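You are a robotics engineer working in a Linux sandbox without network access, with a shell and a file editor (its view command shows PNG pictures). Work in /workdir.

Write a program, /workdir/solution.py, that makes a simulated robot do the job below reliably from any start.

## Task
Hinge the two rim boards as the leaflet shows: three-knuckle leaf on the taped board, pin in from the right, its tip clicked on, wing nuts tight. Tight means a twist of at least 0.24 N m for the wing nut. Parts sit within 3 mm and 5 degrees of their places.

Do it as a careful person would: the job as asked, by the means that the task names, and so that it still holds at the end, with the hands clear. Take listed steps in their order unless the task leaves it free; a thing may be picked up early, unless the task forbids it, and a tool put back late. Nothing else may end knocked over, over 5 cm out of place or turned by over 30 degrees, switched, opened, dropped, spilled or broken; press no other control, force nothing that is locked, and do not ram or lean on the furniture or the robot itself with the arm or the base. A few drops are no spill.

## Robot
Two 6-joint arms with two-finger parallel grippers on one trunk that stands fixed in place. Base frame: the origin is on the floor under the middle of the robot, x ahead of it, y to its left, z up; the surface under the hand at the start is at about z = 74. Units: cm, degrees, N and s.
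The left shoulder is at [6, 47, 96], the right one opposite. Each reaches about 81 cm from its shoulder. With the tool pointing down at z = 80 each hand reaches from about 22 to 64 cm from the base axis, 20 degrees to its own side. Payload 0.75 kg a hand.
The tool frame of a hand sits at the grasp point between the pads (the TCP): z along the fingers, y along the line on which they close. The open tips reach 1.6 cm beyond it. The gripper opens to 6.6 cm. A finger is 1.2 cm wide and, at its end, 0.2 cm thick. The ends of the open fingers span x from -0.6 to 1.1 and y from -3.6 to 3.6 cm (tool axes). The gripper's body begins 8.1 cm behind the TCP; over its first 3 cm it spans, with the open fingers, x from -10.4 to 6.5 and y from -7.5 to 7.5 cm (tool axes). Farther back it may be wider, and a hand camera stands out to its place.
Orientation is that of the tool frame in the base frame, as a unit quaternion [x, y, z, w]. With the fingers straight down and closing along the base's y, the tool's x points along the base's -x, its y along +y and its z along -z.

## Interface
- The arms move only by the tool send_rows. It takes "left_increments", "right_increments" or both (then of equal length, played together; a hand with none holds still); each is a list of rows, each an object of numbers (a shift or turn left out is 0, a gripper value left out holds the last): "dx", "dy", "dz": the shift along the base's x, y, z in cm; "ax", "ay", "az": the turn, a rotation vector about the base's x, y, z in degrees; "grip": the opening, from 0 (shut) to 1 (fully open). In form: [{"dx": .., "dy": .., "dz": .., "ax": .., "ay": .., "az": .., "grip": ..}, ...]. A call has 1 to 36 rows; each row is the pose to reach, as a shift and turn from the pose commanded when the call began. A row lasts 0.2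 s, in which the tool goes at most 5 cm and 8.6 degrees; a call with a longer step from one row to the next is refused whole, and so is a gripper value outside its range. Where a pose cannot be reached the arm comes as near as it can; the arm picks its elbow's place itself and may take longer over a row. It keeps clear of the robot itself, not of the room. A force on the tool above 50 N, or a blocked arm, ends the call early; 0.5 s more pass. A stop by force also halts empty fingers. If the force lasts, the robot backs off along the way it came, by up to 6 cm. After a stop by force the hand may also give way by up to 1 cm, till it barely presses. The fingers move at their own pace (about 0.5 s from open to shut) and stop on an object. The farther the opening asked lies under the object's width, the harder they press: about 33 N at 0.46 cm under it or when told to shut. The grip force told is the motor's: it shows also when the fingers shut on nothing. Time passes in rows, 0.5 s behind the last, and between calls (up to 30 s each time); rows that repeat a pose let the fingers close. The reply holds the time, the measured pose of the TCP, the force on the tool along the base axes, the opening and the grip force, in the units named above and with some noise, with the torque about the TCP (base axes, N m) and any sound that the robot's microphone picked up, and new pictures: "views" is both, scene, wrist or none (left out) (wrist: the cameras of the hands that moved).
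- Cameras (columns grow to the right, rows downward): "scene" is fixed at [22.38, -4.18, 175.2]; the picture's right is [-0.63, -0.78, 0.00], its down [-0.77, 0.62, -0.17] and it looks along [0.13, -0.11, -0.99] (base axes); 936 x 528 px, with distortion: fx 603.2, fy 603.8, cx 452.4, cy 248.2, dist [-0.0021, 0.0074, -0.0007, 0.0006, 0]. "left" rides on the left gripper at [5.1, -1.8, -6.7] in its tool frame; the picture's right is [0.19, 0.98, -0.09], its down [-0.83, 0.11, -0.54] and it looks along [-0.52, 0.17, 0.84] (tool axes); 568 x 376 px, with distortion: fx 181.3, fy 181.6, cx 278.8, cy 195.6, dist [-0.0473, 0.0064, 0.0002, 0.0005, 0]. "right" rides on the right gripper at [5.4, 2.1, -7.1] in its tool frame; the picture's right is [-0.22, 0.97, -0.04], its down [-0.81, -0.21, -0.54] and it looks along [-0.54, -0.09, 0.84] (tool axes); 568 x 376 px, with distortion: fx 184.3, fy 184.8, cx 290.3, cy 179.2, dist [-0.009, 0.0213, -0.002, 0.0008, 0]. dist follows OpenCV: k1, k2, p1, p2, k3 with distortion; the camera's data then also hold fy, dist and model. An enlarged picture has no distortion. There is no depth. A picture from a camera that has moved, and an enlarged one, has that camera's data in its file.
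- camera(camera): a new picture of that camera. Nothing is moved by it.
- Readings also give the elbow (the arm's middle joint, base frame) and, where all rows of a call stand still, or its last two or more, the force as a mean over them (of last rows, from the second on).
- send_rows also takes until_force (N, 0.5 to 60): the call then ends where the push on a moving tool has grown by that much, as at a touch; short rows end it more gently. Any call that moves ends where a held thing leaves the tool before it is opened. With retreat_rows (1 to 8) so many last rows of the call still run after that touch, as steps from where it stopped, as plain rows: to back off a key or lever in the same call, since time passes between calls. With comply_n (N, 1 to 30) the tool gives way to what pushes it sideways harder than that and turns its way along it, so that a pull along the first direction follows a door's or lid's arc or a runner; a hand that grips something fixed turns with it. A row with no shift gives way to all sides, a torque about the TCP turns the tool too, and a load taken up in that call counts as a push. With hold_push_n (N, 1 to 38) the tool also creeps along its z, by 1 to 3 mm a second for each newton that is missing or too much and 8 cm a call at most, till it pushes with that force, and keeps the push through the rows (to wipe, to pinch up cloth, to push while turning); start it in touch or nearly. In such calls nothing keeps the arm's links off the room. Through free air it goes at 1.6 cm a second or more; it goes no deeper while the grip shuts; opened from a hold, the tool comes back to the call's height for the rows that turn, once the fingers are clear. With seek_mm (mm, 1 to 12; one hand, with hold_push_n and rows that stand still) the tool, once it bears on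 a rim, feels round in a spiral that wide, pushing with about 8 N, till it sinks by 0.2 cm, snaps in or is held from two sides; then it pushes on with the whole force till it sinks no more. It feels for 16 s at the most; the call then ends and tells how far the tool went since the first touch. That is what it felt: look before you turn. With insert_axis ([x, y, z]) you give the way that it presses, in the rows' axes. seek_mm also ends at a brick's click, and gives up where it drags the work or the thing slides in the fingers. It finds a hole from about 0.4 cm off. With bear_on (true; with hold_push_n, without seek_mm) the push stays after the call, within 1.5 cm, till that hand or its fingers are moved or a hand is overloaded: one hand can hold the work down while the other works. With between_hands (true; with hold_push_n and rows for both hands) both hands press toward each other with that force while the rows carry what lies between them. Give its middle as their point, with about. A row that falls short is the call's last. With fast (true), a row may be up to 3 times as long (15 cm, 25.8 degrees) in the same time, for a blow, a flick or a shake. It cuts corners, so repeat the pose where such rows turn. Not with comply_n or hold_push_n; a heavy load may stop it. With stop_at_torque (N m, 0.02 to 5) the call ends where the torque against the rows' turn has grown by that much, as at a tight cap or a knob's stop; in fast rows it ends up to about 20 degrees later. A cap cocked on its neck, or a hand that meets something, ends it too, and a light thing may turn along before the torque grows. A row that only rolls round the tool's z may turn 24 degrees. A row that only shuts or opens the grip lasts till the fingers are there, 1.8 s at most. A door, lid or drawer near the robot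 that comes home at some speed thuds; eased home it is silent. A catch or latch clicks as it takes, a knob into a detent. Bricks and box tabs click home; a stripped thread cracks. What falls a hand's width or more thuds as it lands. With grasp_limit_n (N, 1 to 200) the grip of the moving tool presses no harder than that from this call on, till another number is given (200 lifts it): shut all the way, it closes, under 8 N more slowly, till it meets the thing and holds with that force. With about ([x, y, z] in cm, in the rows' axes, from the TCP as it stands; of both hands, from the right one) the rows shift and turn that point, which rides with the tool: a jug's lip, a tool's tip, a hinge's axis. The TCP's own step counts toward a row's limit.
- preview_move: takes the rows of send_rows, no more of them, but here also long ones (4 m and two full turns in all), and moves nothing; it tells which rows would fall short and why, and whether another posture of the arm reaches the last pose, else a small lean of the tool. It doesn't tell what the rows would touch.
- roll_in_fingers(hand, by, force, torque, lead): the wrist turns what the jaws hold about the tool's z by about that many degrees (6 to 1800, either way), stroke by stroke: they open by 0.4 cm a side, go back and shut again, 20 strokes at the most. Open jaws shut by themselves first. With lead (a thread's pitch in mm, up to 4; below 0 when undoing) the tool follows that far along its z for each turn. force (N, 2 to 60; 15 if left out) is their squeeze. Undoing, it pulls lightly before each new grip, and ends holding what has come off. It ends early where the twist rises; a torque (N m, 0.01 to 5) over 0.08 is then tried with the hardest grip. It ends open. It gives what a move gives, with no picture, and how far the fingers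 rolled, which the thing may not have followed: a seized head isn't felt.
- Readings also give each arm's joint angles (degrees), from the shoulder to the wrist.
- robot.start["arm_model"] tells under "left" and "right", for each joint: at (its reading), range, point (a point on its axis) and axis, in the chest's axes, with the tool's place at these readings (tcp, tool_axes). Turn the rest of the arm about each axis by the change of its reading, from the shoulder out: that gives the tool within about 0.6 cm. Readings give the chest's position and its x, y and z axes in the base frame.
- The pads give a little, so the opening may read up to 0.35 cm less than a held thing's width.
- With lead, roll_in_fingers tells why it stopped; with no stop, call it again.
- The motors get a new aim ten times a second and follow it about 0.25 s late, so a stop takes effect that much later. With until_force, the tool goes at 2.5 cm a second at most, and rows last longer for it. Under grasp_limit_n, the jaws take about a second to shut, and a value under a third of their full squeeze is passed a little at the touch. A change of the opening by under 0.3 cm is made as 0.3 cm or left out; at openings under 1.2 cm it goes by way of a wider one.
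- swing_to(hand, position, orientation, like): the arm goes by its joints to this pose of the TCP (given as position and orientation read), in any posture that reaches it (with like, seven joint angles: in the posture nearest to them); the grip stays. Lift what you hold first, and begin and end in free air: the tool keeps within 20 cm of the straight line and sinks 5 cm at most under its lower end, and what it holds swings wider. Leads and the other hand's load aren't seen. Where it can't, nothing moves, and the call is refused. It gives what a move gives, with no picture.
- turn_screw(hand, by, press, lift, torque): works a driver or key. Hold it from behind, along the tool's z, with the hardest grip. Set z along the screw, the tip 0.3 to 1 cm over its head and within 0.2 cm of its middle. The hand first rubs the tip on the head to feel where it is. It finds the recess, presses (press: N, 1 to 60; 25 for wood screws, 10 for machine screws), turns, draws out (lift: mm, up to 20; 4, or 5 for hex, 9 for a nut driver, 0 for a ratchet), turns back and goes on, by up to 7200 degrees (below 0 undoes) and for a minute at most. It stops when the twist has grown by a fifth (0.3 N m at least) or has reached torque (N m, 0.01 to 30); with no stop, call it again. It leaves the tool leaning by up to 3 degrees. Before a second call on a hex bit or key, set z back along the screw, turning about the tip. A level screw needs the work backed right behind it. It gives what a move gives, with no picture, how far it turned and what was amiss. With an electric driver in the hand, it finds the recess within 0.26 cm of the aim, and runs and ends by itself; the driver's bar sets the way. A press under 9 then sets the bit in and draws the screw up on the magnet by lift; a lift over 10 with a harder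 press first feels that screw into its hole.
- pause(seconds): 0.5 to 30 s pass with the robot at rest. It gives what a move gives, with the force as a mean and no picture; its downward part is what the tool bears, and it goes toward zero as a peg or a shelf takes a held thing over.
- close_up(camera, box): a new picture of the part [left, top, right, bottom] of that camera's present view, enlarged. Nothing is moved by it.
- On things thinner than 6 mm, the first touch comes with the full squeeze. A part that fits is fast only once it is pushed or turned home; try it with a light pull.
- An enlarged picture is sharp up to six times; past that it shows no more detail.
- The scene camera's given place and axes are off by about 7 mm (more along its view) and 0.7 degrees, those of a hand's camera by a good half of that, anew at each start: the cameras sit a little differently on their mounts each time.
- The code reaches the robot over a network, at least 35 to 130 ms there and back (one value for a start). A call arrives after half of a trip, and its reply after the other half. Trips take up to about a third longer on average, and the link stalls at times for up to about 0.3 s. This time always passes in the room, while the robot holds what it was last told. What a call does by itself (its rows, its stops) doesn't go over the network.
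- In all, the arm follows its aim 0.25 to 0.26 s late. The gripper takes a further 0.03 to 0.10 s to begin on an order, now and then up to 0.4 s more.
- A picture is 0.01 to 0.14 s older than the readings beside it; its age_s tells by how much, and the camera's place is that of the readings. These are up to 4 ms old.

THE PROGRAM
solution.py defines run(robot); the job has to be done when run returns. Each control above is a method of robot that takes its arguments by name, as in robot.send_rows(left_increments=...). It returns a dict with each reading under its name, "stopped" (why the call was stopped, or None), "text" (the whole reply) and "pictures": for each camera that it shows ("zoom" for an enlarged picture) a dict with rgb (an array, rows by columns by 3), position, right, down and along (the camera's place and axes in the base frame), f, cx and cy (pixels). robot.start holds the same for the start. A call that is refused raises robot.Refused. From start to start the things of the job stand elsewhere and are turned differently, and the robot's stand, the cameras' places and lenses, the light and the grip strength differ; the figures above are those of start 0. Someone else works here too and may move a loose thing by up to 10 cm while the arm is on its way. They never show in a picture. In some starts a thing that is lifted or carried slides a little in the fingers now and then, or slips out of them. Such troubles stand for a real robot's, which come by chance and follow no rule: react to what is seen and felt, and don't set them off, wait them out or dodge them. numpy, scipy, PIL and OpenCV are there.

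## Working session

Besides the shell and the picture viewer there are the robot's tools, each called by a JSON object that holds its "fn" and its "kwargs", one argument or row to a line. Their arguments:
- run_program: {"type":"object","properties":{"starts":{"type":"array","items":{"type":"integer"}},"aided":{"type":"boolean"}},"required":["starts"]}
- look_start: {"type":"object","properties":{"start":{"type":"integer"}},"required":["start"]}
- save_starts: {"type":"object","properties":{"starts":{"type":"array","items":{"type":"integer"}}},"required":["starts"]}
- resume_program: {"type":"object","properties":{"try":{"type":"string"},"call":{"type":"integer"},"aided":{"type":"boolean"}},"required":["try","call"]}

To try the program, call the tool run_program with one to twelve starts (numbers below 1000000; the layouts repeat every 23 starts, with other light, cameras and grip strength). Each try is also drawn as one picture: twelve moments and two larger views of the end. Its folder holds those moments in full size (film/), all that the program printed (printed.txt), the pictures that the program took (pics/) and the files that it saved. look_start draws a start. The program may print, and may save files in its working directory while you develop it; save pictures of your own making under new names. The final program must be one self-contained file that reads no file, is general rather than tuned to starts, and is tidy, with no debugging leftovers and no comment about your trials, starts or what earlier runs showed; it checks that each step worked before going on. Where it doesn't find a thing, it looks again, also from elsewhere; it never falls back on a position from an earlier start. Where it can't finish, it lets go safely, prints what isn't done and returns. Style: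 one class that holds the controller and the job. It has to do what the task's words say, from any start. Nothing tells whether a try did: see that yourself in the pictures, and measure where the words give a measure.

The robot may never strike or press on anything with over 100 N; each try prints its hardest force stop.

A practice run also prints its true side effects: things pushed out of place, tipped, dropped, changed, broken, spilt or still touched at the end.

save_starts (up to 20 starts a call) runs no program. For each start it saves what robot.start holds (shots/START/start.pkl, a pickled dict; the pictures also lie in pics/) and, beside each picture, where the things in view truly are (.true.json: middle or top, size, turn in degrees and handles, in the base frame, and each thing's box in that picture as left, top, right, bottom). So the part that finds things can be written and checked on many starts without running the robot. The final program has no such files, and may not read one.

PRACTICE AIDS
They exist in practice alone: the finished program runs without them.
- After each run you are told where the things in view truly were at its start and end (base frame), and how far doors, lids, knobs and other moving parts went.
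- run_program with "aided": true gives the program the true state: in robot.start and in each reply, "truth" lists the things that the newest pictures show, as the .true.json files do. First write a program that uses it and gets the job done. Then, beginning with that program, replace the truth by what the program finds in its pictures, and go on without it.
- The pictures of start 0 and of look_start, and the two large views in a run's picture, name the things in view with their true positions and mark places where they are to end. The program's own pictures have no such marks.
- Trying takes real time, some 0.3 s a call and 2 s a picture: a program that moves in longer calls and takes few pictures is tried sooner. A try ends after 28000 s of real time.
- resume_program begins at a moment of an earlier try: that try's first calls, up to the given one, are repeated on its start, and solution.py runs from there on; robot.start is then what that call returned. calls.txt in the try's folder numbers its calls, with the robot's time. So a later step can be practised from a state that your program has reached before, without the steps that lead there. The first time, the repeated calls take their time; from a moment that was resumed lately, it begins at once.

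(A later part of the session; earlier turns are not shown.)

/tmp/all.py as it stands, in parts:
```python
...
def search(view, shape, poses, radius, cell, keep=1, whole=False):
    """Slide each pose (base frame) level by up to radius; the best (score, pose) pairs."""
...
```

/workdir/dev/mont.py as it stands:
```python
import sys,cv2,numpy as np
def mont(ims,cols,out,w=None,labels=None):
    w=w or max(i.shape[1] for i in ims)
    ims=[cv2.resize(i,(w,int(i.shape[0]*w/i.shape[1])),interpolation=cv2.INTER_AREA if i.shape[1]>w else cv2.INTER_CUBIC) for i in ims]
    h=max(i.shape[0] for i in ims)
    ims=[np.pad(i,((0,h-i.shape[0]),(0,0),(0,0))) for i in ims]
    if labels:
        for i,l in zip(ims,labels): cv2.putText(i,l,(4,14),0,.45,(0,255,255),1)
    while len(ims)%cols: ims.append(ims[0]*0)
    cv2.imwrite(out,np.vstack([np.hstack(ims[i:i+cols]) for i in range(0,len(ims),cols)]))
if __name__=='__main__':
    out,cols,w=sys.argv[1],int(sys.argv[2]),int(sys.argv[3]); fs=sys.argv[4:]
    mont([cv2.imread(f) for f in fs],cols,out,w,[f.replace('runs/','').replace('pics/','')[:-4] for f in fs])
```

```bash
cd /workdir && cat src/80_fit.py
```

```text
    # ------------------------------------------------------------ the leaves

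    def offer_leaf(self, arm, place, rest):
        """Lower the held leaf over its two studs; True if both have entered their holes."""
        top = STUD_HEIGHT * self.size
        holes = self.size * box([STUD_X], (-STUD_Y, STUD_Y), [0])
        board = self.locate_board(arm)
        goal = board @ place @ inv(arm.load.hold)
        point = apply(arm.load.hold, holes.mean(axis=0))
        for _ in range(3):
            self.lower(arm, shift(z=top) @ goal, point, 0.055, 0.3)
            if norm(apply(self.tool(arm) - goal, point)[:2]) < 0.22:
                break
        self.creep(arm, apply(goal, point) + rest * UP, point, -UP, top)
        if self.check_load(arm):
            if apply(inv(board) @ self.load_pose(arm), holes)[:, 2].max() < top - 0.2:
                return True
        self.rise(arm, 2)
        return False

    def fit_leaf(self, kind):
        """The two-knuckle leaf is let go above its seat, where the fingers meet the other one."""
        place, rest = (turn(), 0.1) if kind == "leaf3" else (turn(z=180), 0.5 * self.size)
        seat = self.board @ place
        arm = self.deliver(kind, [shift(z=rest + 0.1) @ seat], (3.1 - rest) * UP,
                           lambda arm: self.offer_leaf(arm, place, rest),
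                           lambda arm, grip: 1.5 * (grip[0, 0] > 0.5))
        leaf = self.let_go(arm, 0.6)
        self.rise(arm)
        self.grip(arm, OPEN)
        leaf.pose, support = self.locate(arm, leaf, [(self.middle(kind, seat), 6)],
                                         (0.15, 0.15, 0.15, 3, 3, 2), [seat, leaf.pose])
        if support > 0.45 and norm(gap(seat, leaf.pose) / [0.5, 0.5, 0.35, 4, 4, 4]) < 1:
            self.fitted.append(leaf)
            return True
        self.loose.insert(0, leaf)
        return False

    # ------------------------------------------------------------ the pin and its tip

    def offer_pin(self, arm):
        """Feed the held pin into the knuckles; it is drawn back if it does not get half way."""
        length = PIN_LENGTH * self.size
        end = self.sight_hinge(arm, -1)
        mouth, way = end[:3, 3], end[:3, 2]
        correction, views = self.watch_pin(arm, end), []
        for leads in ((2.4, 1.2), (0.9,)):
            if correction is not None:
                self.check_pin(arm, correction, views)
            goal, point = self.aligned(arm, end), apply(arm.load.hold, (0, 0, length))
            for lead in leads:
                self.glide(arm, shift(*-(length + lead) * way) @ goal, 0.1)
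        self.park(self.other(arm))
        self.creep(arm, mouth + way, point, way, give=0.8, free=0.65)
        if norm(apply(self.tool(arm), point) - mouth - way) < 0.4:
            for aside in ((0, 0), (0, 0.1), (0, -0.1), (0.12, 0), (-0.12, 0)):
                short = self.creep(arm, apply(end, (*aside, length - 0.15)), point, way, 4, 0.35, 1.3)
                log('pin short', short)  # DEV
                if short < 5 or not self.holding(arm):
                    return True
                self.creep(arm, mouth + (length - short - 0.6) * way, point, -way, 1, 0.3, 2)
            if self.creep(arm, mouth, point, -way, 1, 0.4, 2.5) > 1.5:
                return True
        self.glide(arm, shift(*-(length + 2.4) * way) @ goal, 0.1)
        return False

    def fit_pin(self):
        """Put the pin in from the right, and push its head home with the fingers if need be."""
        seat = self.axis_end(self.board, -1)
        away = UP - (PIN_LENGTH * self.size + 2.4) * seat[:3, 2]
        arm = self.deliver("pin", [shift(z=-0.3) @ seat], away, self.offer_pin, lambda arm, grip:
                           40 * (arm is self.left) + 2 * (grip[2, 0] > 0) + 2 * abs(grip[2, 2] - 0.4))
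        pin = self.let_go(arm, 0.6)
        self.rise(arm)
        self.grip(arm, OPEN)
        for _ in range(4):
            if not self.locate_cap(arm, pin):
                break
            log('standoff', self.standoff(pin))  # DEV
            if self.standoff(pin) < 0.55:
                self.fitted.append(pin)
                return True
            arm = self.right
            self.park(self.left)
            self.bear_on(arm, pin, 1.3)
            self.withdraw(arm)
        self.loose.insert(0, pin)
        return False

    def offer_tip(self, arm):
        """Slip the held tip over the pin's point, and press it on if the right hand is free."""
        if arm is self.left and self.right.bearing is None:
            self.bear_on(self.right, self.fitted[2])
        end = self.sight_hinge(arm, 1)
        mouth, way = end[:3, 3], end[:3, 2]
        goal, point = self.aligned(arm, end), arm.load.hold[:3, 3]
        for lead in (3.2, 2.2):
            self.glide(arm, shift(*-lead * way) @ goal, 0.1)
        short = self.creep(arm, mouth - 0.1 * way, point, way, give=1.1, free=0.6)
        log('tip short', short)  # DEV
        if arm is self.left and short < 1.1 * self.size:
            arm.bearing = point
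            self.squeeze()
            arm.bearing = None
        standoff = (mouth - apply(self.tool(arm), point)) @ way
        if self.snapped() or standoff < 0.9 * self.size and self.width(arm) > 0.12:
            return True
        self.glide(arm, shift(*-3.2 * way) @ goal, 0.1)
        return False

    def bear_on(self, arm, part, give=0.55):
        """Bring the shut fingers up against the outer end of the pin's head or of its tip."""
        poses, costs = push_poses()
        end = self.cap_seat(part) @ shift(z=-CAP_LENGTH * self.size)
        ready = end @ shift(z=-0.8) @ poses
        own_side = arm.side * apply(inv(self.board) @ ready, hand_points(0)[1])[..., 1]
        self.chart(without=part)
        costs = costs + self.pose_costs(arm, shift(z=-0.2) @ end @ poses, 0, 3 * UP - 0.8 * end[:3, 2], 1.5)
        costs[own_side.min(axis=1) < 2] = np.inf
        if np.isinf(costs.min()):
            raise RuntimeError(f"the {arm.name} hand does not reach the end of the pin")
        push = poses[costs.argmin()]
        log('bear', arm.name, costs.min(), inv(push)[:3, 3], inv(push)[:3, 2])  # DEV
        self.chart()
        self.travel(arm, shift(z=3) @ ready[costs.argmin()], grip=OPEN)
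        lead = 0.7 if self.locate_cap(arm, part) else 2.2
        x, y, out = apply(inv(end) @ part.pose, (0, 0, -CAP_LENGTH * self.size))
        arm.bearing = inv(push)[:3, 3]
        self.grip(arm, 0)
        self.lower(arm, end @ shift(x, y, out - lead) @ push, arm.bearing, 0.1)
        short = self.creep(arm, apply(end, (x, y, 0.15)), arm.bearing, end[:3, 2], give=give, free=0.4)
        part.pose = self.cap_seat(part) @ shift(z=min(0, 0.15 - short))

    def withdraw(self, arm):
        """Take a hand that bears on an end of the pin away from it."""
        if arm.bearing is not None:
            arm.bearing = None
            self.glide(arm, shift(*0.6 * arm.side * self.board[:3, 1]) @ self.tool(arm), 0.1)
            self.rise(arm)
            self.grip(arm, OPEN)

    def leave_pin(self):
        """Take the hands off the pin; the right one first takes up the pin's play."""
        arm, way = self.right, self.board[:3, 1]
        self.withdraw(self.left)
        if arm.bearing is not None:
            self.creep(arm, apply(self.tool(arm), arm.bearing) + 0.6 * way, arm.bearing, way, give=0.44)
        self.withdraw(arm)

    def snapped(self):
        """Whether the tip has been heard to snap on, and not to pop off since."""
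        return self.heard.rfind("snap") > self.heard.rfind("pop")

    def squeeze(self):
        """Press head and tip together between the hands, ever harder, until they snap.

        Friction in shoulder and elbow reads as a large force, so these are eased while the wrists
        go on pressing. The left hand also rocks the tip, to free it where it sits askew.
        """
        across = self.board[:3, 1]
        ways = np.array([-arm.side * across for arm in self.arms])
        for arm in self.arms:
            self.take_aim(arm)
        slopes = [jacobian(arm.shoulder, self.joints(arm) + arm.errors[:6], arm.bearing)[:3]
                  for arm in self.arms]
        gains = np.degrees(slopes) / 100 / STIFFNESS

        def places():
            return np.array([apply(self.tool(arm), arm.bearing) for arm in self.arms])

        def command(aims, rows):
            return self.play([(arm, np.linspace(arm.aim, aim, rows + 1)[1:])
                              for arm, aim in zip(self.arms, aims)])

        start, slack, pushes = places(), [arm.aim for arm in self.arms], np.zeros(2)
        for step in range(32):
            drift = places() - start
            log('squeeze', pushes.round(), *drift @ self.board[:3, :3], *[(np.array(self.state[h + '_force']) @ self.board[:3, :3]).round() for h in HANDS])  # DEV
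            drift -= np.outer(drift @ across, across)
            if self.snapped() or norm(drift, axis=1).max() > 0.6:
                break
            lags = np.array([np.abs(arm.aim - self.joints(arm)).max() for arm in self.arms])
            more = np.min([3 * (MOST_LAG - lags), 32 - pushes, pushes[::-1] + 10 - pushes], axis=0)
            pushes += more.clip(-2, 2)
            forces = more.clip(-2, 2)[:, None] * ways - 8 * drift
            forces[0] += 4 * (step > 10) * (self.board @ turn(y=60 * step))[:3, 2]
            aims = []
            for arm, force, gain in zip(self.arms, forces, gains):
                read = np.array(self.state[arm.name + "_force"])
                relief = read * max(0, 1 - 37 / norm(read))
                aims.append(arm.aim + force @ gain + relief @ gain * [0, 1, 1, 0, 0, 0])
            if not command(aims, 2):
                return
        command(slack, 10)

    def fit_tip(self):
        seat, pin = self.axis_end(self.board, 1), self.fitted[2]
        arm = self.deliver("tip", [shift(z=-0.25) @ seat], UP - 3.2 * seat[:3, 2], self.offer_tip,
                           lambda arm, grip: 6 if arm is self.right else 30 * max(0, 0.45 - grip[2, 2]))
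        tip = self.let_go(arm, 0.6)
        self.rise(arm)
        self.grip(arm, OPEN)
        self.leave_pin()
        self.fitted.append(tip)
        home = self.snapped()
        for _ in range(10):
            if home or not self.locate_cap(arm, tip):
                break
            arm = self.left
            self.park(self.right)
            self.bear_on(self.left, tip)
            self.bear_on(self.right, pin)
            self.squeeze()
            self.leave_pin()
            home = self.snapped()
            if not home and self.locate_cap(self.left, tip) and self.locate_cap(self.right, pin):
                log('ends', self.standoff(tip) + self.standoff(pin))  # DEV
                home = self.standoff(tip) + self.standoff(pin) < 0.15
        if not home:
            self.loose.insert(0, self.fitted.pop())
        return home

    def settle_pin(self):
        """True if the pin's head is seen to lie against the knuckles; if not, push it there."""
        arm, pin = self.right, self.fitted[2]
        if self.look_at(arm, pin.pose[:3, 3], 5):
            end = self.sight_hinge(arm, -1)
            self.locate_cap(arm, pin); log('SETTLE', (inv(end) @ pin.pose)[2, 3])  # DEV
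            if self.locate_cap(arm, pin) and (inv(end) @ pin.pose)[2, 3] > -0.17:
                return True
        self.bear_on(arm, pin)
        self.withdraw(arm)
        return False

    # ------------------------------------------------------------ the wing nuts

    def offer_nut(self, arm, stud):
        """Set the held nut on a stud and start its thread; True if it then bears a pull.

        The hand turns about the line from its wrist to the nut, so the arm's big joints rest.
        """
        top = self.locate_board(arm, (apply(self.board, stud), 2.5)) @ shift(*stud)
        point, goal = arm.load.hold[:3, 3], self.aligned(arm, top)
        line = (point + HAND * UP) / norm(point + HAND * UP)
        sweep = min(400 / np.clip(angle(goal[:3, 2], -UP), 10, 25),
                    2 * (175 - abs(self.solve(arm, goal)[5])))

        def swivel(degrees):
            return shift(*point) @ turn(*degrees * line) @ shift(*-point)

        self.lower(arm, goal @ swivel(-sweep / 2), point, 0.055, 0.4)
        log('nut on', (self.load_pose(arm) - top)[:3, 3], self.state[arm.name + '_force'])  # DEV
        self.take_aim(arm)
        start = forward(arm.shoulder, arm.aim)
        self.play([(arm, [inverse(arm.shoulder, start @ swivel(by)) for by in np.linspace(0, sweep, 12)])])
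        rest = apply(self.tool(arm), point)
        self.follow(arm, [self.joints(arm) - 0.7 * SHOULDER], 0.1)
        log('nut pull', sweep, rest - top[:3, 3], apply(self.tool(arm), point)[2] - rest[2], self.state[arm.name + '_force'])  # DEV
        if not self.holding(arm) or apply(self.tool(arm), point)[2] < rest[2] + 0.17:
            self.follow(arm, [self.joints(arm)])
            return True
        self.rise(arm, 1.5)
        return False

    def fork_for(self, nut):
        """The arm that comes most upright over a nut, and its tool's pose about the nut's seat."""
        for tilt, arm in product(range(0, 37, 2), sorted(self.arms, key=lambda arm: arm.parked)):
            height = 1.05 * self.size + 0.009 * tilt
            pose = pointing(height * UP, heading(nut.pose[:3, 3] - arm.shoulder), tilt) @ shift(z=-1.07)
            poses = np.array([shift(*nut.pose[:3, 3] + lift * UP) @ pose for lift in (-1, 2)])
            if joint_room(inverse(arm.shoulder, poses) - arm.errors[:6]).min() > 4 + 4 * arm.parked:
                log('fork', arm.name, tilt)  # DEV
                return arm, pose
        raise RuntimeError("a wing nut is out of reach for turning")

    def roll(self, arm, to, rate=22, **options):
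        """Turn the wrist alone, by at most rate degrees a row; False if it meets resistance."""
        for _ in range(4):
            self.take_aim(arm)
            by = to - arm.aim[5]
            path = list(np.linspace(arm.aim, arm.aim + by * ROLL, int(abs(by) / rate) + 2)[1:])
            if self.play([(arm, path + path[-1:])], **options):
                return True
            if "left the tool" not in self.state["text"]:
                break
        return False

    def twist(self, arm):
        """Pinch the nut's hub and turn the wrist on in small steps; gives the twist that it withstood."""
        self.grip(arm, 0)
        torques, most = [0.0], 0.0
        for _ in range(24):
            if most > TIGHT or arm.aim is None or arm.aim[5] > JOINT_HIGH[5]:
                break
            self.roll(arm, arm.aim[5] + 1.6 * (torques[-1] < TIGHT))
            torques.append(-self.tool(arm)[:3, 2] @ self.state[arm.name + "_torque"])
            log('  twist', self.joints(arm)[5], self.width(arm), torques[-1])  # DEV
            most = max(most, np.mean(torques[-2:]))
        self.grip(arm, FORK_WIDE * self.size)
        return most

    def drive_nut(self, nut):
        """Run a started nut down by half turns, with the fingers astride it; True when tight."""
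        arm, pose = self.fork_for(nut)
        seated, bias = self.board[2, 3] + PLATE * self.size, np.zeros(3)
        wide, snug = FORK_WIDE * self.size, FORK_SNUG * self.size

        def move(*lifts):
            spots = [nut.pose[:3, 3] + lift * UP for lift in lifts]
            route = np.array([self.solve(arm, shift(*spot + bias) @ pose) for spot in spots])
            route[:, 5] = self.joints(arm)[5]
            self.follow(arm, route, 0.15, grip=wide)
            return spots[-1] + (pose - self.tool(arm))[:3, 3]

        self.park(self.other(arm))
        self.travel(arm, shift(*nut.pose[:3, 3] + 2.4 * UP) @ pose, grip=OPEN)
        smooth, firm = False, 0
        for stroke in range(40):
            if (not smooth or stroke % 4 == 1) and self.locate_nut(arm, nut) is None:
                self.grip(arm, OPEN)
                if self.locate_nut(arm, nut) is None:
                    return False
            wings = self.joints(arm)[5] + heading(nut.pose[:3, 1] @ self.tool(arm)[:3, :3])
            start = wrapped(wings + 75, 180) - 75
            free = (nut.pose[2, 3] - seated - 0.17) / PITCH * 360 > 158 - start - FORK_PLAY
            self.roll(arm, start, grip=wide)
            miss = move(1.4, 1, 0.6, 0.3, 0 if free else -0.25)
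            smooth, torque = miss[2] > -0.45, 0
            if smooth:
                bias = (bias + 0.6 * miss).clip(-0.3, 0.3)
                smooth = self.roll(arm, 158, 15 if free else 3, stop_at_torque=0.25, grip=snug)
                torque, smooth = 0 if smooth else self.twist(arm), smooth and free
                turned = max(0, self.joints(arm)[5] - start - FORK_PLAY)
                log('stroke', stroke, smooth, round(start), round(turned), miss, nut.pose[2, 3] - seated, torque)  # DEV
                nut.pose = nut.pose @ turn(z=-turned)
                nut.pose[2, 3] = max(seated, nut.pose[2, 3] - PITCH * turned / 360)
                self.roll(arm, start + turned, grip=wide)
            move(0.7, 1.4, 2)
            firm += torque > FIRM
            if torque > TIGHT or torque > FIRM and firm > 2:
                height = self.locate_nut(arm, nut)
                log('tight at', height, torque)  # DEV
                if height is not None and height < PLATE * self.size + 0.3:
                    return True
        raise RuntimeError("a wing nut does not run down its stud")

    def fit_nut(self, x, y):
        stud = self.size * np.array([x, y, STUD_HEIGHT])
        seats = [self.board @ shift(*stud) @ turn(z=yaw) for yaw in range(0, 360, 15)]
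        arm = self.deliver("nut", seats, 2 * UP, lambda arm: self.offer_nut(arm, stud),
                           lambda arm, grip: np.interp(angle(grip[:3, 2], -UP), (20, 41), (0, 4), right=np.inf))
        nut = self.let_go(arm)
        nut.pose = shift(*apply(self.board, stud)) @ turn(z=heading(nut.pose[:, 0]))
        self.rise(arm)
        self.fitted.append(nut)
        self.chart()
        for _ in range(3):
            if self.drive_nut(nut):
                return True
            if not self.look_at(arm, nut.pose[:3, 3], 7) or self.locate_nut(arm, nut) is None:
                break
        self.fitted.pop()
        self.survey()
        return False
```

```bash
cd /workdir && cat l.sh; ./l.sh 063_start241 200 520 "twist" 12 | cut -c1-170 | head -70
```

```text
#!/bin/bash
# log lines of a run between two call numbers; montage of the overlays in that range
cd /workdir; d=runs/$1; awk -v a=$2 -v b=$3 '{n=$1; sub("#","",n); if (n+0>=a && n+0<=b) print}' $d/out.txt | grep -vE "${4:-creep|twist}" | tr -s ' ' | cut -c1-170
f=$(ls $d/o/*.jpg | awk -F/ -v a=$2 -v b=$3 '{n=substr($NF,1,4)+0; if (n>=a && n<=b) print}' | tail -${5:-8}); [ -n "$f" ] && python3 dev/mont.py dev/a.jpg 4 360 $f
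#200 creep sink 0.624 [-0.09 0.16] 0.0 [-0.21 0.3 0.11]
#201 creep sink 0.616 [-0.1 0.14] 0.0 [-0.24 0.31 -0.13]
#202 creep sink 0.515 [-0.08 -0.02] 0.0 [-0.1 0.3 -0.16]
#203 creep sink 0.495 [-0.09 -0.01] 0.13 [-0.1 0.1 -0.11]
#204 creep sink 0.486 [-0.11 -0.01] 0.276 [-0.09 -0.12 -0.01]
#205 creep sink 0.466 [-0.12 -0.02] 0.235 [ 0.1 -0.05 -0.23]
#206 creep sink 0.466 [-0.12 -0.02] 0.235 [ 0.2 -0.05 -0.35]
#207 creep sink 0.466 [-0.12 -0.02] 0.235 [ 0.27 -0.05 -0.46]
#208 creep sink 0.47 [-0.11 -0.03] 0.235 [ 0.27 -0.05 -0.42]
#209 creep sink 0.47 [-0.11 -0.03] 0.235 [ 0.34 -0.05 -0.52]
#210 creep sink 0.47 [-0.1 -0.03] 0.235 [ 0.39 -0.02 -0.66]
#211 creep sink 0.47 [-0.1 -0.03] 0.235 [ 0.45 -0.02 -0.74]
#212 creep sink 0.47 [-0.1 -0.03] 0.235 [ 0.52 -0.02 -0.83]
#213 creep sink 0.47 [-0.09 -0.03] 0.235 [ 0.58 -0.03 -0.9 ]
#214 creep sink 0.47 [-0.09 -0.02] 0.391 [ 0.57 -0.21 -0.92]
#215 creep sink 0.443 [-0.08 -0. ] 0.502 [ 0.52 -0.48 -0.57]
#216 creep sink 0.435 [-0.08 0. ] 0.634 [ 0.47 -0.62 -0.56]
#217 creep sink 0.425 [-0.08 0.01] 0.759 [ 0.48 -0.85 -0.44]
#218 creep sink 0.408 [-0.08 0.03] 0.868 [ 0.39 -0.93 -0.46]
#219 creep sink 0.408 [-0.09 0.04] 1.005 [ 0.39 -1.09 -0.45]
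#220 creep sink 0.4 [-0.07 0.03] 0.988 [ 0.39 -1.12 -0.45]
#221 creep sink 0.4 [-0.07 0.03] 1.123 [ 0.39 -1.31 -0.4 ]
#222 creep sink 0.4 [-0.07 0.03] 1.258 [ 0.39 -1.5 -0.36]
#222 NOTE pick blocked
#225 sight leaf2 0.904 [0. 0.02 0.07 0.33 0.11 0.16] h 1.897 [ 0.01 -0. 1. ] 1.0
#225 plan leaf2 29.856 left 4.483 40.065 (array([ 35.15, -20. , 74.6 ]), 0, 40)
#227 sight leaf2 0.937 [-0.02 -0.03 -0.04 -0.45 -0.14 -0.17] h 1.856 [-0. 0. 1.] 1.0
#229 creep sink 0.739 [-0. 0.05] 0.0 [-0.05 0.47 -0.33]
#230 creep sink 0.642 [-0.01 0.09] 0.041 [-0.08 0.28 -0.23]
#231 creep sink 0.453 [-0.01 0.02] 0.0 [-0.05 0.24 -0.18]
#232 creep sink 0.433 [-0.02 0.03] 0.111 [-0.04 0.08 -0.2 ]
#233 creep sink 0.436 [-0.07 0.06] 0.256 [-0.08 -0.06 -0.13]
#234 creep sink 0.426 [-0.08 0.09] 0.388 [-0.08 -0.26 -0.08]
#235 creep sink 0.417 [-0.11 0.1 ] 0.369 [-0.09 -0.16 -0.36]
#236 creep sink 0.419 [-0.13 0.09] 0.369 [-0.06 -0.2 -0.4 ]
#237 creep sink 0.403 [-0.14 0.08] 0.341 [-0.03 -0.19 -0.43]
#238 creep sink 0.403 [-0.14 0.07] 0.341 [ 0.05 -0.14 -0.72]
#239 creep sink 0.397 [-0.14 0.07] 0.329 [ 0.09 -0.18 -0.7 ]
#240 creep sink 0.397 [-0.14 0.06] 0.329 [ 0.17 -0.19 -0.88]
#241 creep sink 0.398 [-0.13 0.05] 0.329 [ 0.24 -0.3 -0.83]
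#242 creep sink 0.398 [-0.13 0.04] 0.329 [ 0.29 -0.31 -0.99]
#243 creep sink 0.407 [-0.06 -0.02] 0.329 [ 0.37 -0.47 -0.93]
#244 creep sink 0.407 [-0.06 -0.02] 0.466 [ 0.37 -0.66 -0.89]
#245 creep sink 0.406 [-0.06 -0.01] 0.603 [ 0.36 -0.83 -0.87]
#246 creep sink 0.407 [-0.06 0. ] 0.74 [ 0.34 -1. -0.86]
#247 creep sink 0.397 [-0.06 0. ] 0.877 [ 0.35 -1.21 -0.76]
#248 creep sink 0.388 [-0.06 0.01] 0.994 [ 0.32 -1.36 -0.7 ]
#249 creep sink 0.378 [-0.08 0.03] 1.104 [ 0.33 -1.54 -0.66]
#250 creep sink 0.37 [-0.08 0.05] 1.216 [ 0.29 -1.7 -0.57]
#251 creep sink 0.369 [-0.07 0.05] 1.216 [ 0.28 -1.63 -0.82]
#251 NOTE pick blocked
#255 sight leaf2 0.914 [ 0.05 0.03 0.03 -0.21 -0.07 0.17] h 1.889 [-0.01 0. 1. ] 1.0
#255 plan leaf2 30.066 left 4.483 39.919 (array([ 35.15, -20. , 74.6 ]), 0, 40)
#258 sight leaf2 0.933 [-0.06 -0.04 -0.04 0.15 0.09 -0.19] h 1.847 [-0. 0. 1.] 1.0
#260 creep sink 0.637 [ 0.16 -0.06] 0.0 [-0.06 0.39 0.46]
#261 creep sink 0.828 [-0.11 0.15] 0.0 [-0.18 0.52 0.59]
#262 creep sink 0.816 [-0.12 0.16] 0.0 [-0.13 0.49 -0.19]
#263 creep sink 0.718 [-0.1 0.07] 0.0 [-0.09 0.5 -0.22]
#264 creep sink 0.608 [-0.09 0.08] 0.173 [-0.09 0.34 -0.2 ]
#265 creep sink 0.47 [-0.05 0.02] 0.094 [-0.08 0.16 0.03]
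#266 creep sink 0.452 [-0.06 0.02] 0.214 [-0.1 -0.04 0.17]
#267 creep sink 0.433 [-0.1 0.03] 0.327 [-0.11 -0.11 0.06]
#268 creep sink 0.413 [-0.13 0.06] 0.287 [ 0.02 -0.09 -0.12]
#269 creep sink 0.413 [-0.13 0.06] 0.286 [ 0.12 -0.12 -0.25]
#270 creep sink 0.417 [-0.13 0.04] 0.286 [ 0.11 -0.11 -0.29]
#271 creep sink 0.41 [-0.14 0.03] 0.281 [ 0.13 -0.1 -0.32]
#272 creep sink 0.4 [-0.14 0.03] 0.261 [ 0.2 -0.09 -0.5 ]
#273 creep sink 0.401 [-0.14 0.03] 0.261 [ 0.24 -0.05 -0.73]
#274 creep sink 0.401 [-0.14 0.02] 0.261 [ 0.31 -0.06 -0.87]
#275 creep sink 0.403 [-0.13 0.02] 0.261 [ 0.35 -0.13 -0.83]
```

```bash
cd /workdir && python3 - <<'E'
import re
s=open('src/40_base.py').read()
for n in ('play','follow','glide','sink','creep','take_aim'):
    m=re.search(r'^    def %s\(.*?(?=^\n+    (def |# ---)|\Z)'%n,s,re.S|re.M); print(m[0])
E
```

```text
    def play(self, moves, grip=None, **options):
        """Play (arm, joint commands) pairs together, a row for each command; False if cut short."""
        for first in range(0, len(moves[0][1]), 36):
            rows = {}
            for arm, path in moves:
                start = forward(arm.shoulder, arm.aim)
                changes = [gap(start, forward(arm.shoulder, q)) for q in path[first:first + 36]]
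                extra = {} if grip is None else {"grip": float(np.clip(grip / OPEN, 0, 1))}
                rows[arm.name + "_increments"] = [
                    dict(zip(("dx", "dy", "dz", "ax", "ay", "az"), change.tolist()), **extra)
                    for change in changes]
            self.note(self.robot.send_rows(**rows, **options))
            whole = not self.state["stopped"] and "out of reach" not in self.state["text"]
            for arm, path in moves:
                arm.aim, arm.parked = path[first:first + 36][-1], False
            if not whole:
                self.left.aim = self.right.aim = None
                return False
        return True

    def follow(self, arm, route, pace=1.0, **options):
        path = self.commands(arm, route, pace)
        return self.play([(arm, path + path[-1:] * 2)], **options)

    def glide(self, arm, goal, pace=0.4, **options):
        """Move the tool along a straight line."""
        start = self.tool(arm)
        change = gap(start, goal)
        count = int(max(norm(change[:3]) / 4.4, norm(change[3:]) / 7.6) / pace) + 1
        route = [self.solve(arm, nudged(start, change * (i + 1) / count)) for i in range(count)]
        return self.follow(arm, route, pace, **options)

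    @staticmethod
    def shifted(arm, by):
        """The command moved without a turn: the arm follows small turns less finely."""
        return inverse(arm.shoulder, shift(*by) @ forward(arm.shoulder, arm.aim))

    def sink(self, arm, target, point, within, depth):
        """Ease a point of the tool down to a target and on by depth, unless it touches first.

        The point is kept within so much of the plumb line. Gives its last height.
        """
        self.take_aim(arm)
        least, pressed, corrections = np.inf, 0.0, 0
        while True:
            miss = target - apply(self.tool(arm), point)
            height, aside = -miss[2], miss * [1, 1, 0]
            pressed = max(0.0, pressed - 2 * max(0.0, least - height))
            least, spare = min(least, height), max(0.0, height - 0.35)
            log('  creep sink', height, aside[:2], pressed, (self.joints(arm) - arm.aim)[:3])  # DEV
            leeway = within + 0.025 * (height < 0.15) + 0.2 * spare
            if height + depth < 0.06:
                return height
            hemmed_in = np.abs(self.joints(arm) - arm.aim)[[0, 2]].max() > 1.8
            if height > 0 and norm(aside) > leeway and corrections < 16 and not hemmed_in:
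                aim = self.recentred(arm, point, aside)
                corrections += 1 if height > 0.15 else 3
            elif pressed < (0.55 if height < 0.17 else 1.2):
                ahead = min(height + depth, 0.12 + 0.3 * spare, 0.3)
                aim, pressed = self.shifted(arm, -ahead * UP), pressed + ahead
            else:
                return height
            if not self.play([(arm, [aim])]):
                return (apply(self.tool(arm), point) - target)[2]

    def creep(self, arm, target, point, way, guided=0.0, stride=0.15, give=0.55, free=0.0):
        """Ease a point of the tool along a line to a target; gives how far it falls short.

        The aim is corrected sideways after every step, except over the last, guided stretch.
        The joints' slack is taken up over the first, free stretch only, since in touch their
        lags carry the push. The way ends early where it is blocked.
        """
        self.take_aim(arm)
        onward = self.shifted(arm, 0.1 * way) - arm.aim
        least, pressed, waited = (target - apply(self.tool(arm), point)) @ way, 0.0, 0
        touch = least - free
        while True:
            miss = target - apply(self.tool(arm), point)
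            short = miss @ way
            aside = (miss - short * way) * (short > guided)
            pressed = max(0.0, pressed - 2 * max(0.0, least - short))
            least = min(least, short)
            log('  creep', short, miss - short * way, pressed, (self.joints(arm) - arm.aim)[1])  # DEV
            if short < 0.04 or pressed > give:
                return short
            waited = waited + 1 if norm(aside) > 0.06 and waited < 3 else 0
            ahead = 0.03 if waited else min(stride, short + 0.02)
            pressed += ahead
            aim = self.shifted(arm, ahead * way + 0.6 * aside.clip(-0.25, 0.25))
            if least > touch:
                back = (aim - arm.aim) * SHOULDER * ((aim - arm.aim) * onward < 0)
                aim = self.taken_up(arm, 0.85 * (aim - arm.aim - back)) + back
            if not self.play([(arm, [aim])]):
                return (target - apply(self.tool(arm), point)) @ way

    def take_aim(self, arm):
        """Make the commanded pose known again, by commanding the arm to stay where it is."""
        if arm.aim is None:
            arm.aim = self.joints(arm) - self.lags(arm, self.joints(arm)).mean(axis=0)
            pose = forward(arm.shoulder, arm.aim)
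            with suppress(self.robot.Refused):  # close to the other arm, the estimate has to do
                self.note(self.robot.swing_to(
                    hand=arm.name, position=pose[:3, 3].tolist(),
                    orientation=Rotation.from_matrix(pose[:3, :3]).as_quat().tolist()))
```

```bash
cd /workdir && ./l.sh 063_start241 190 560 "creep|twist" 60 | grep -v "sight" | cut -c1-150 | head -40; grep -B1 "pick blocked" runs/063_start241/out.txt runs/063_start24[068]/out.txt | grep sink | tr -s ' ' | cut -c1-100; python3 dev/mont.py dev/a.jpg 3 500 runs/063_start241/o/0227* runs/063_start241/o/04[6-9]*; cat src/60_plan.py
```

```text
#193 plan leaf2 29.592 left 4.483 39.909 (array([ 35.15, -20. , 74.6 ]), 0, 40)
#222 NOTE pick blocked
#225 plan leaf2 29.856 left 4.483 40.065 (array([ 35.15, -20. , 74.6 ]), 0, 40)
#251 NOTE pick blocked
#255 plan leaf2 30.066 left 4.483 39.919 (array([ 35.15, -20. , 74.6 ]), 0, 40)
#288 NOTE pick blocked
#292 plan leaf2 30.084 left 4.483 39.986 (array([ 35.15, -20. , 74.6 ]), 0, 40)
#323 NOTE pick blocked
#327 plan leaf2 33.393 left 4.483 39.983 (array([ 35.15, -20. , 74.6 ]), 0, 40)
#359 NOTE pick blocked
#362 plan leaf2 32.15 left 4.483 40.001 (array([ 35.15, -20. , 74.6 ]), 0, 40)
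#392 NOTE pick blocked
#395 plan leaf2 32.58 left 4.483 40.157 (array([ 35.15, -20. , 74.6 ]), 0, 40)
#427 NOTE pick blocked
#431 plan leaf2 33.284 left 4.483 39.957 (array([ 35.15, -20. , 74.6 ]), 0, 40)
#464 NOTE pick blocked
#468 plan leaf2 34.962 left 5.458 22.692 (array([52.85, 17.73, 75.67]), 0, 22)
#479 at grip [-0.08 0.03 0.05 0.27 0.1 0.08]
#482 load leaf2 5.51 0.974 [-0.05 -0.01 0.04 0.14 0.12 0.45]
#492 at drop [ 0.1 -0.16 -0.07 -0.33 -0.11 -0.33]
#498 plan leaf2 35.14 left 5.458 29.637 (array([52.93, 17.55, 75.68]), 0, 30)
#514 at grip [-0.01 -0.01 -0.07 0.22 0.12 -0.1 ]
#517 load leaf2 5.51 0.968 [-0.14 -0. 0.02 0. -0.2 0.04]
#525 at drop [-0. -0.05 -0.08 -0.19 0.09 0.02]
#530 plan leaf2 30.38 left 4.483 39.62 (array([ 35.15, -20. , 74.6 ]), 0, 40)
#541 at grip [-0.06 0.09 -0.03 -0.12 0.16 -0.01]
#544 load leaf2 4.51 0.969 [-0.03 0.02 0.05 -0.6 0.25 0.66]
#560 at drop [ 0.39 -0.26 0.05 -1.12 0.12 -0.07]
runs/063_start241/out.txt-#222 creep sink 0.4 [-0.07 0.03] 1.258 [ 0.39 -1.5 -0.36]
runs/063_start241/out.txt-#251 creep sink 0.369 [-0.07 0.05] 1.216 [ 0.28 -1.63 -0.82]
runs/063_start241/out.txt-#288 creep sink 0.38 [-0.1 0.04] 1.314 [ 0.43 -1.55 -0.95]
runs/063_start241/out.txt-#323 creep sink 0.413 [-0.07 0.03] 1.231 [ 0.3 -1.61 -1.17]
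runs/063_start241/out.txt-#359 creep sink 0.401 [-0.09 0.02] 1.263 [ 0.22 -1.36 -1.05]
runs/063_start241/out.txt-#392 creep sink 0.418 [-0.02 0.02] 1.274 [ 0.62 -1.56 -0.61]
runs/063_start241/out.txt-#427 creep sink 0.401 [-0.13 0.03] 1.309 [ 0.35 -1.48 -1.14]
runs/063_start241/out.txt-#464 creep sink 0.405 [-0.07 0.08] 1.276 [-0.14 -1.67 -1. ]
runs/063_start240/out.txt-#446 creep sink 0.371 [-0.39 0.08] 1.299 [-1.91 -0.73 -0.1 ]
runs/063_start240/out.txt-#472 creep sink 0.455 [-0.33 0.09] 1.255 [-1.81 -0.8 0.05]
runs/063_start246/out.txt-#136 creep sink 0.928 [-0.06 0.08] 1.449 [ 0.01 -1.83 -0.67]
runs/063_start246/out.txt-#153 creep sink 1.196 [-0.16 0.11] 1.435 [ 0.4 -1.96 -0.53]
runs/063_start248/out.txt-#228 creep sink 0.468 [-0.04 0.01] 1.282 [-0.46 -2.04 -0.28]
runs/063_start248/out.txt-#260 creep sink 0.435 [-0.08 -0.04] 1.313 [-0.49 -1.77 -0.49]

    # ------------------------------------------------------------ planning

    def pose_costs(self, arm, poses, widths, away, stretch=0.0):
        """How awkward tool poses are, if the hand comes from away; infinite if impossible."""
        costs = np.full(poses.shape[:-2], np.inf)
        live = poses[..., 2, 2] < -0.3
        poses, widths = poses[live], np.broadcast_to(widths, live.shape)[live]
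        q, q_away = (inverse(arm.shoulder, shift(*offset) @ poses) - arm.errors[:6]
                     for offset in ((0, 0, 0), away))
        room = np.minimum(joint_room(q), joint_room(q_away)) + stretch
        reached = (room > 0) & (np.abs(q - q_away).max(axis=1) < 70)
        live[live] = reached
        poses = poses[reached]
        fingers, body = (apply(poses, points) for points in hand_points(widths[reached]))
        touch = (fingers[..., 2] - lookup(self.heights, fingers)).min(axis=1)
        clear = (body[..., 2] - lookup(self.ceiling, body)).min(axis=1)
        costs[live] = np.where((touch > -0.06) & (clear > 0), 8 / (room[reached] + 3)
                               + 0.5 / (np.abs(clear) + 0.5) + 2 * (1 + poses[:, 2, 2]), np.inf)
        return costs

    def grip_costs(self, kind, places, away, margin, stretch=0.0):
        """For each place of a part, arm and grip: the least cost, and which spin has it."""
        grips = grips_for(kind, self.size)
        poses = places[:, None, None] @ spins(kind)[:, None] @ grips.poses
        widths = np.minimum(grips.widths + margin, OPEN)
        costs = np.stack([self.pose_costs(arm, poses, widths, away, stretch) for arm in self.arms], axis=1)
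        return costs.min(axis=2) + grips.costs / 2, costs.argmin(axis=2)

    def stops(self, part):
        """Free places where a part can be put down to be taken anew."""
        x, y, _ = np.moveaxis(apply(inv(self.board), GRID), 2, 0)
        free = (self.heights < self.table + 0.1) & (x > -21) & (x < 8) & (y > -23) & (y < 26)
        room = cv2.distanceTransform(np.uint8(free & ~self.rests), cv2.DIST_L2, 5) * CELL
        ease = np.minimum(room, 6) - 10 * cv2.blur(np.float32(~self.bare), (31, 31)) - 99 * (room < 2.6)
        spots = []
        for wish in ((34, 0), (36, -14), (36, 14), (30, -24), (44, -20), (40, 0), (42, 20)):
            merit = ease - 0.25 * norm(GRID[..., :2] - wish, axis=2)
            for spot in spots:
                merit -= 99 * (norm(GRID[..., :2] - spot[:2], axis=2) < 4)
            if merit.max() > -50:
                spots.append(GRID.reshape(-1, 3)[merit.argmax()] + UP * self.table)
        if part.kind.startswith("leaf"):
            spots.append(apply(part.pose, (2.2 * self.size, 0, 0)))
        places = np.array([shift(*spot) @ turn(z=yaw) @ stance for spot in spots
                           for stance in stances(part.kind, self.size)[:1 + (part.kind == "nut")]
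                           for yaw in range(0, 360, 15)]).reshape(-1, 4, 4)
        if overturned(part.kind, part.pose):
            places = np.vstack([places, places @ overturn(self.size)])
        if part.kind == "nut":
            places = np.vstack([places, [self.board @ shift(-8 * self.size, y) @ turn(z=yaw)
                                         for y in (-3, 3) for yaw in range(0, 360, 15)]])
        for _, missed in self.ghosts:
            places = places[norm(places[:, :2, 3] - missed[:2], axis=1) > 3]
        corners = corners_of(self.shapes[part.kind])
        hull = box(*np.linspace(corners.min(axis=0), corners.max(axis=0), 7).T)
        points = apply(places, hull)
        under = lookup(grown(self.heights, 0.6), points).max(axis=1)
        return places[under < np.maximum(points[..., 2].min(axis=1), self.table) + 0.5]

    def rocked(self, kind, stops, rocks):
        """For each angle, the stops tipped by it: let go there, the part falls into place."""
        edge = shift(4.95 * self.size * kind.startswith("leaf"))
        corners = corners_of(self.shapes[kind])
        drops = np.array([stops @ edge @ turn(y=rock) @ inv(edge) for rock in rocks])
        drops[..., 2, 3] += apply(stops, corners)[..., 2].min(-1) - apply(drops, corners)[..., 2].min(-1)
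        return drops

    def plan(self, part, seats, away, penalty, doubt, leeway):
        """The first move of the cheapest way to a seat, directly or by putting the part down.

        doubt is how much chance may add to a grip's cost, so that one that failed gives way;
        leeway narrows the margins that are kept to other things and to the joints' limits.
        """
        kind, grips = part.kind, grips_for(part.kind, self.size)
        self.chart(part, leeway)
        (here,), (spin,) = self.grip_costs(kind, part.pose[None], 3 * UP, 0.7, 1.4 * leeway)
        here += self.random.uniform(0, doubt, here.shape)
        if kind == "nut" and part.rolled:
            here += 25 * (1 + (part.pose @ grips.poses)[:, 2, 2])
        final = self.grip_costs(kind, shift(z=0.1 * leeway) @ seats, away, 0.4)[0].min(axis=0)
        final += [[penalty(arm, grip) for grip in grips.poses] for arm in self.arms]
        total, drops = (here + final)[None], [None]
        if total.min() > REGRIP:
            stops = self.stops(part)
            retake = self.grip_costs(kind, stops, 3 * UP, 1.4)[0]
            rocks, falls = np.transpose(releases(kind, part.pose))
            drops = self.rocked(kind, stops, rocks)
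            drops[..., 2, 3] += falls[:, None]
            leave = np.array([self.grip_costs(kind, places, 3 * UP, 1.4)[0] + REGRIP + extra
                              for places, extra in zip(drops, (rocks / 20) ** 2 + 3 * falls)])
            rest = final
            for _ in range(3):
                onward = leave + (retake + rest).min(axis=(1, 2))[:, None, None]
                rest = np.minimum(final, onward.min(axis=(0, 1), initial=np.inf))
            total = np.concatenate([total, here + onward.reshape(-1, *here.shape)])
            drops = [None, *drops.reshape(-1, 4, 4)]
        stop, hand, grip = np.unravel_index(total.argmin(), total.shape)
        move = SimpleNamespace(cost=total.min(), arm=self.arms[hand], width=grips.widths[grip],
                               grip=spins(kind)[spin[hand, grip]] @ grips.poses[grip], stop=None)
        if stop:
            places = drops[stop] @ spins(kind)
            opening = min(move.width + 1.4, OPEN)
            move.stop = places[self.pose_costs(move.arm, places @ move.grip, opening, 3 * UP).argmin()]
        return move
```

```bash
cd /workdir && cat src/55_locate.py; ./l.sh 063_start244 205 530 "creep|twist" 16 | cut -c1-150 | head -70
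```

```text
    # ------------------------------------------------------------ looking at the hinge

    def locate(self, arm, part, spots, spread, guesses=None):
        """Refit the boards or a part on them to pictures round (spot, radius) pairs."""
        shape = self.shapes[part.kind]
        others = [(other.kind, other.pose) for other in self.fitted if other.pose is not part.pose]
        others += [(hand.load.kind, self.load_pose(hand)) for hand in self.arms if hand.load]
        extent = norm(np.ptp(corners_of(shape), axis=0))
        shots = [(self.photo(arm, spot, radius), int(150 * max(extent / radius, 1.5)))
                 for spot, radius in spots]
        for view, _ in shots:
            view.blockers += [(self.shapes[kind], inv(view.pose) @ pose, 0.04) for kind, pose in others]
        fits = []
        for guess in guesses or [part.pose]:
            items = [(view, shape, lambda x, back=inv(view.pose): back @ nudged(guess, x), count)
                     for view, count in shots]
            change, _, support = fit_edges(items, spread, (16, 10, 6, 4, 4, 4))
            fits.append((nudged(guess, change), support.max()))
        pose, support = max(fits, key=lambda fit: fit[1]); log('locate', part.kind, gap(part.pose, pose), support); [show(i[0], [(shape, pose)], 'loc') for i in items]  # DEV
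        return max(fits, key=lambda fit: fit[1])

    def locate_board(self, arm, *spots, spread=(0.15, 0.15, 0.1, 0.3, 0.3, 0.5)):
        board = make_part("board", self.board)
        return self.locate(arm, board, [(self.board[:3, 3], 13), *spots], spread)[0]

    def axis_end(self, leaf, side):
        """The left (1) or right (-1) end of a leaf's hinge axis, z pointing into the knuckles."""
        return leaf @ shift(0, side * HINGE_END * self.size, AXIS_HEIGHT * self.size) @ turn(x=90 * side)

    def sight_hinge(self, arm, side):
        leaf = self.fitted[0]
        spots = [(self.middle("leaf3", leaf.pose), 6), (self.axis_end(leaf.pose, side)[:3, 3], 2.5)]
        end = self.axis_end(self.locate(arm, leaf, spots, (0.15, 0.15, 0.1, 0.3, 0.3, 1))[0], side)
        end[:3, :3] = self.axis_end(self.board, side)[:3, :3]
        return end

    def cap_seat(self, part):
        return self.axis_end(self.fitted[0].pose, 1 if part.kind == "tip" else -1)

    def standoff(self, part):
        """How far the pin's head or its tip stands out from the knuckles."""
        return -(inv(self.cap_seat(part)) @ part.pose)[2, 3]

    def locate_cap(self, arm, part):
        """Find the pin's head or its tip on the hinge's axis; False if it is not seen."""
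        end, last = self.cap_seat(part), self.standoff(part)
        guesses = [end @ shift(z=-out) for out in np.arange(max(0, last - 1.6), abs(last) + 2.1, 0.2)]
        pose, support = self.locate(
            arm, make_part("tip", part.pose), [(apply(end, (0, 0, -1.3 - last)), 3)],
            (0.15, 0.2, 0.08, 2, 2, 3), guesses)
        seen = support > 0.55 and norm((inv(end) @ pose)[:2, 3]) < 0.5
        if seen:
            part.pose = pose
        return seen

    def watch_pin(self, arm, end):
        """Bring the other hand's camera beside the held pin, whose own hand sees little of its point.

        Gives the correction that makes this camera agree about the end of the hinge, or None.
        """
        helper, spot = self.other(arm), apply(end, (0, 0, -3))
        poses, costs, rays = self.viewpoints(helper, spot + UP, (13, 18, 25))
        centres, radii = arm_balls(arm.shoulder, self.joints(arm))
        hand = apply(poses, np.vstack(hand_points(OPEN)))
        costs[(norm(hand[:, :, None] - centres, axis=3) - radii).min(axis=(1, 2)) < 5] = np.inf
        lengths = norm(rays, axis=1)
        own_ray = apply(self.tool(arm), arm.mount[:3, 3]) - spot
        parallax = heading((rays @ end[:3, :2]).T) - heading(own_ray @ end[:3, :2])
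        costs += 8 * np.cos(np.radians(parallax)) ** 2
        costs += (2 * rays[:, 2] + 3 * np.abs(rays @ end[:3, 2])) / lengths + lengths / 12
        costs += 2 * self.shaded(arm, self.joints(arm), spot + rays, spot)
        costs += self.random.uniform(0, 1, len(costs))
        if np.isinf(costs.min()) or not self.travel(helper, poses[costs.argmin()], grip=OPEN):
            return None
        board = self.locate_board(helper, (self.board[:3, 3], 6), spread=[0.3] * 3 + [1] * 3)
        return shift(*(end - self.axis_end(self.fitted[0].pose, -1))[:3, 3]) @ self.board @ inv(board)

    def check_pin(self, arm, correction, views):
        """Measure how the held pin points, from earlier views and new ones by both hands.

        The pin may dip between the pads, but hardly lies askew to them. The two cameras may
        disagree a little about how far out its point is.
        """
        hold, shape, pose = arm.load.hold, self.shapes["pin"], self.load_pose(arm)
        spot, back = apply(pose, (0, 0, PIN_LENGTH * self.size - 1)), inv(self.tool(arm))
        views += [moved(self.photo(arm, self.middle("pin", pose), 6.5), back),
                  moved(self.photo(arm, spot, 3.5), back),
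                  moved(self.photo(self.other(arm), spot, 3.5), back @ correction)]
        fits, spread = [], (0.05, 0.05, 0.05, 1, 2, 1)
        for slide, dip in product((0, -0.15, 0.15, -0.3, 0.3), range(-7, 8)):
            slid = list(views)
            slid[2::3] = [moved(view, shift(*slide * hold[:3, 2])) for view in views[2::3]]
            seen, _, support = self.refit(slid, shape, nudged(hold, np.r_[0, 0, 0, 0, dip, 0]), spread)
            merit = support - 0.005 * angle(seen[:3, 2], hold[:3, 2]) - 65 * seen[1, 2] ** 2
            fits.append((merit, seen, slid[-3:]))
        merit, seen, newest = max(fits, key=lambda fit: fit[0])
        if merit > 0.45:
            arm.load.hold = self.refit(newest, shape, seen, spread, (10, 6, 4, 3, 3))[0]
        log('pin check', merit, gap(self.board, correction @ self.board), gap(pose, self.load_pose(arm)), round(57.3 * arm.load.hold[1, 2], 1)); [show(v, [(shape, arm.load.hold)], 'pin') for v in newest]  # DEV

    def locate_nut(self, arm, nut):
        """Find how a nut on its stud is turned; gives its height over the boards, if it is there."""
        for offsets in ([0], (-0.22, 0, 0.22)):
            guesses = [shift(x, y) @ nut.pose @ turn(z=yaw)
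                       for x, y, yaw in product(offsets, offsets, range(0, 180, 15))]
            pose, support = self.locate(arm, nut, [(self.middle("nut", nut.pose), 2.6)],
                                        (0.15, 0.15, 0.2, 2, 2, 10), guesses)
            if support > 0.75:
                break
        if support < 0.5 or norm((pose - nut.pose)[:2, 3]) > 0.6 or angle(pose[:3, 2], UP) > 10:
            return None
        nut.pose = shift(*pose[:2, 3], nut.pose[2, 3]) @ turn(z=heading(pose[:, 0]))
        return pose[2, 3] - self.board[2, 3]
#206 pin check 0.532 [ 0.14 -0.03 0.05 -0.3 0.45 -0.25] [ 0.01 0. 0. -0.13 0.02 -0.08] 0.0
#213 pin check 0.518 [ 0.14 -0.03 0.05 -0.3 0.45 -0.25] [ 0.01 0.01 -0.01 -0.09 -0.03 -0.47] -0.4
#257 OFFER FAILED pin
#259 load pin 1.4 0.802 [-0.01 0.02 -0.02 -0.44 -0.12 -0.19]
#261 locate leaf3 [ 0.03 0.03 0.04 -0.79 -0.42 1.1 ] 0.967
#264 locate board [-0. 0.01 -0.1 0.41 -0.59 0.04] 0.991
#267 pin check 0.527 [ 0.11 0.04 0.21 -0.41 0.59 -0.04] [-0.01 -0.01 -0.02 -0.18 -0.01 -1.83] -1.6
#272 pin check 0.529 [ 0.11 0.04 0.21 -0.41 0.59 -0.04] [-0.03 -0.01 0.01 1.03 0.13 0.89] -1.1
#313 OFFER FAILED pin
#315 load pin 1.4 0.786 [-0.09 0.01 0.19 0.43 -0.21 0.19]
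#317 locate leaf3 [ 0.06 0.06 0.08 -0.23 -0.03 0.29] 0.81
#320 locate board [ 0. -0.01 -0.04 0.33 -0.6 0.03] 0.999
#323 pin check 0.482 [ 0.08 0.07 0.14 -0.33 0.6 -0.03] [-0.01 0.03 0.09 1.48 0.1 0.87] -1.2
#328 pin check 0.509 [ 0.08 0.07 0.14 -0.33 0.6 -0.03] [-0.03 -0.01 -0.05 0.33 0.16 0.28] -1.0
#365 OFFER FAILED pin
#367 load pin 1.4 0.742 [ 0.03 -0.04 -0.23 -0.67 -1.12 -0.53]
#369 locate leaf3 [-0.2 -0.01 0.12 -0.01 -0.25 -0.13] 0.649
#372 locate board [ 0. -0. -0.03 0.25 -0.31 -0.04] 0.997
#375 pin check 0.471 [-0.22 -0.01 0.15 -0.25 0.31 0.04] [ 0.01 -0. 0. 0.23 0.06 -0.15] -0.4
#380 pin check 0.486 [-0.22 -0.01 0.15 -0.25 0.31 0.04] [ 0.03 -0.04 -0.12 -3.79 -0.39 -0.95] -0.1
#424 OFFER FAILED pin
#424 UNLOAD pin 1.4
#435 at drop [-0.08 0.07 -0.07 0.29 0.29 0.08]
#440 sight pin 0.703 [ 1.39 -0.62 -2.43 7.11 -14.14 10.17] h 0.701 [-0.83 -0.56 -0.03] 1.0
#440 plan pin 2.082 right 1.526 25.374 None
#442 sight pin 0.996 [ 0.27 0.11 -0.08 -0.54 1.12 -0. ] h 0.623 [-0.83 -0.56 -0.05] 1.0
#451 at grip [-0.06 -0.11 -0.01 0.06 0.3 0.02]
#454 load pin 1.36 0.948 [-0.03 0. -0. -0.41 -0.65 -0.63]
#456 load pin 1.36 0.788 [ 0.01 -0.01 0.01 -0.05 0.2 -0.14]
#458 locate leaf3 [ 0.11 0.06 -0.02 -0.42 -0.12 0.39] 0.87
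#461 locate board [-0.02 0.07 -0.04 0.28 -0.44 0.19] 0.912
#464 pin check 0.619 [ 0.16 -0. 0.06 -0.28 0.44 -0.19] [-0. -0.03 0.01 0.01 0.04 -0.07] 0.7
#469 pin check 0.638 [ 0.16 -0. 0.06 -0.28 0.44 -0.19] [-0.01 -0.11 0.03 -0.07 0.03 -0.13] 0.6
#521 pin short 0.023
#526 locate tip [ -0.02 0.01 -0.09 2.88 -46.69 -0.15] 0.963
#526 standoff 0.099
#526 CHECKPOINT s3 t 805.3 real 1085
#528 sight tip 0.974 [-0.16 0.09 0.08 -1.59 -0.44 0.01] h 0.08 [ 0.02 -0.02 -1. ] 1.0
#528 plan tip 3.45 left 1.526 41.541 None
```

```bash
cd /workdir && ls runs/063_start244/o | awk '{n=substr($1,1,4)+0; if (n>=196 && n<=272 || n>=456&&n<=469) print "runs/063_start244/o/"$1}' | grep -E "_pin" | xargs python3 dev/mont.py dev/a.jpg 6 300; awk '{n=$1; sub("#","",n); if (n+0>=213 && n+0<=257) print}' runs/063_start244/out.txt | grep creep | tr -s ' ' | awk 'NR%3==0' | cut -c1-70
```

```text
#217 creep 1.945 [-0.01 -0. 0.08] 0.02 0.422
#220 creep 1.932 [0.05 0.01 0.22] 0.183 0.717
#223 creep 1.783 [0.01 0. 0.2 ] 0.116 1.016
#226 creep 1.617 [0.07 0.01 0.31] 0.0 1.597
#229 creep 1.468 [0.04 0. 0.41] 0.044 2.034
#232 creep 1.457 [0.1 0.01 0.62] 0.229 2.397
#235 creep 1.326 [0.08 0.01 0.69] 0.18 2.602
#238 creep 1.222 [-0.1 -0.01 0.18] 0.062 2.789
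#241 creep 0.991 [-0.09 -0.01 -0.12] 0.0 2.675
#244 creep 0.733 [-0.03 -0. -0.15] 0.0 2.65
#247 creep 0.599 [ 0. 0. -0.13] 0.0 2.248
#250 creep 0.481 [ 0.01 0. -0.18] 0.0 1.863
#253 creep 0.265 [ 0.03 0. -0.22] 0.001 1.262
#256 creep -0.003 [-0.07 -0.01 -0.4 ] 0.0 0.642
```

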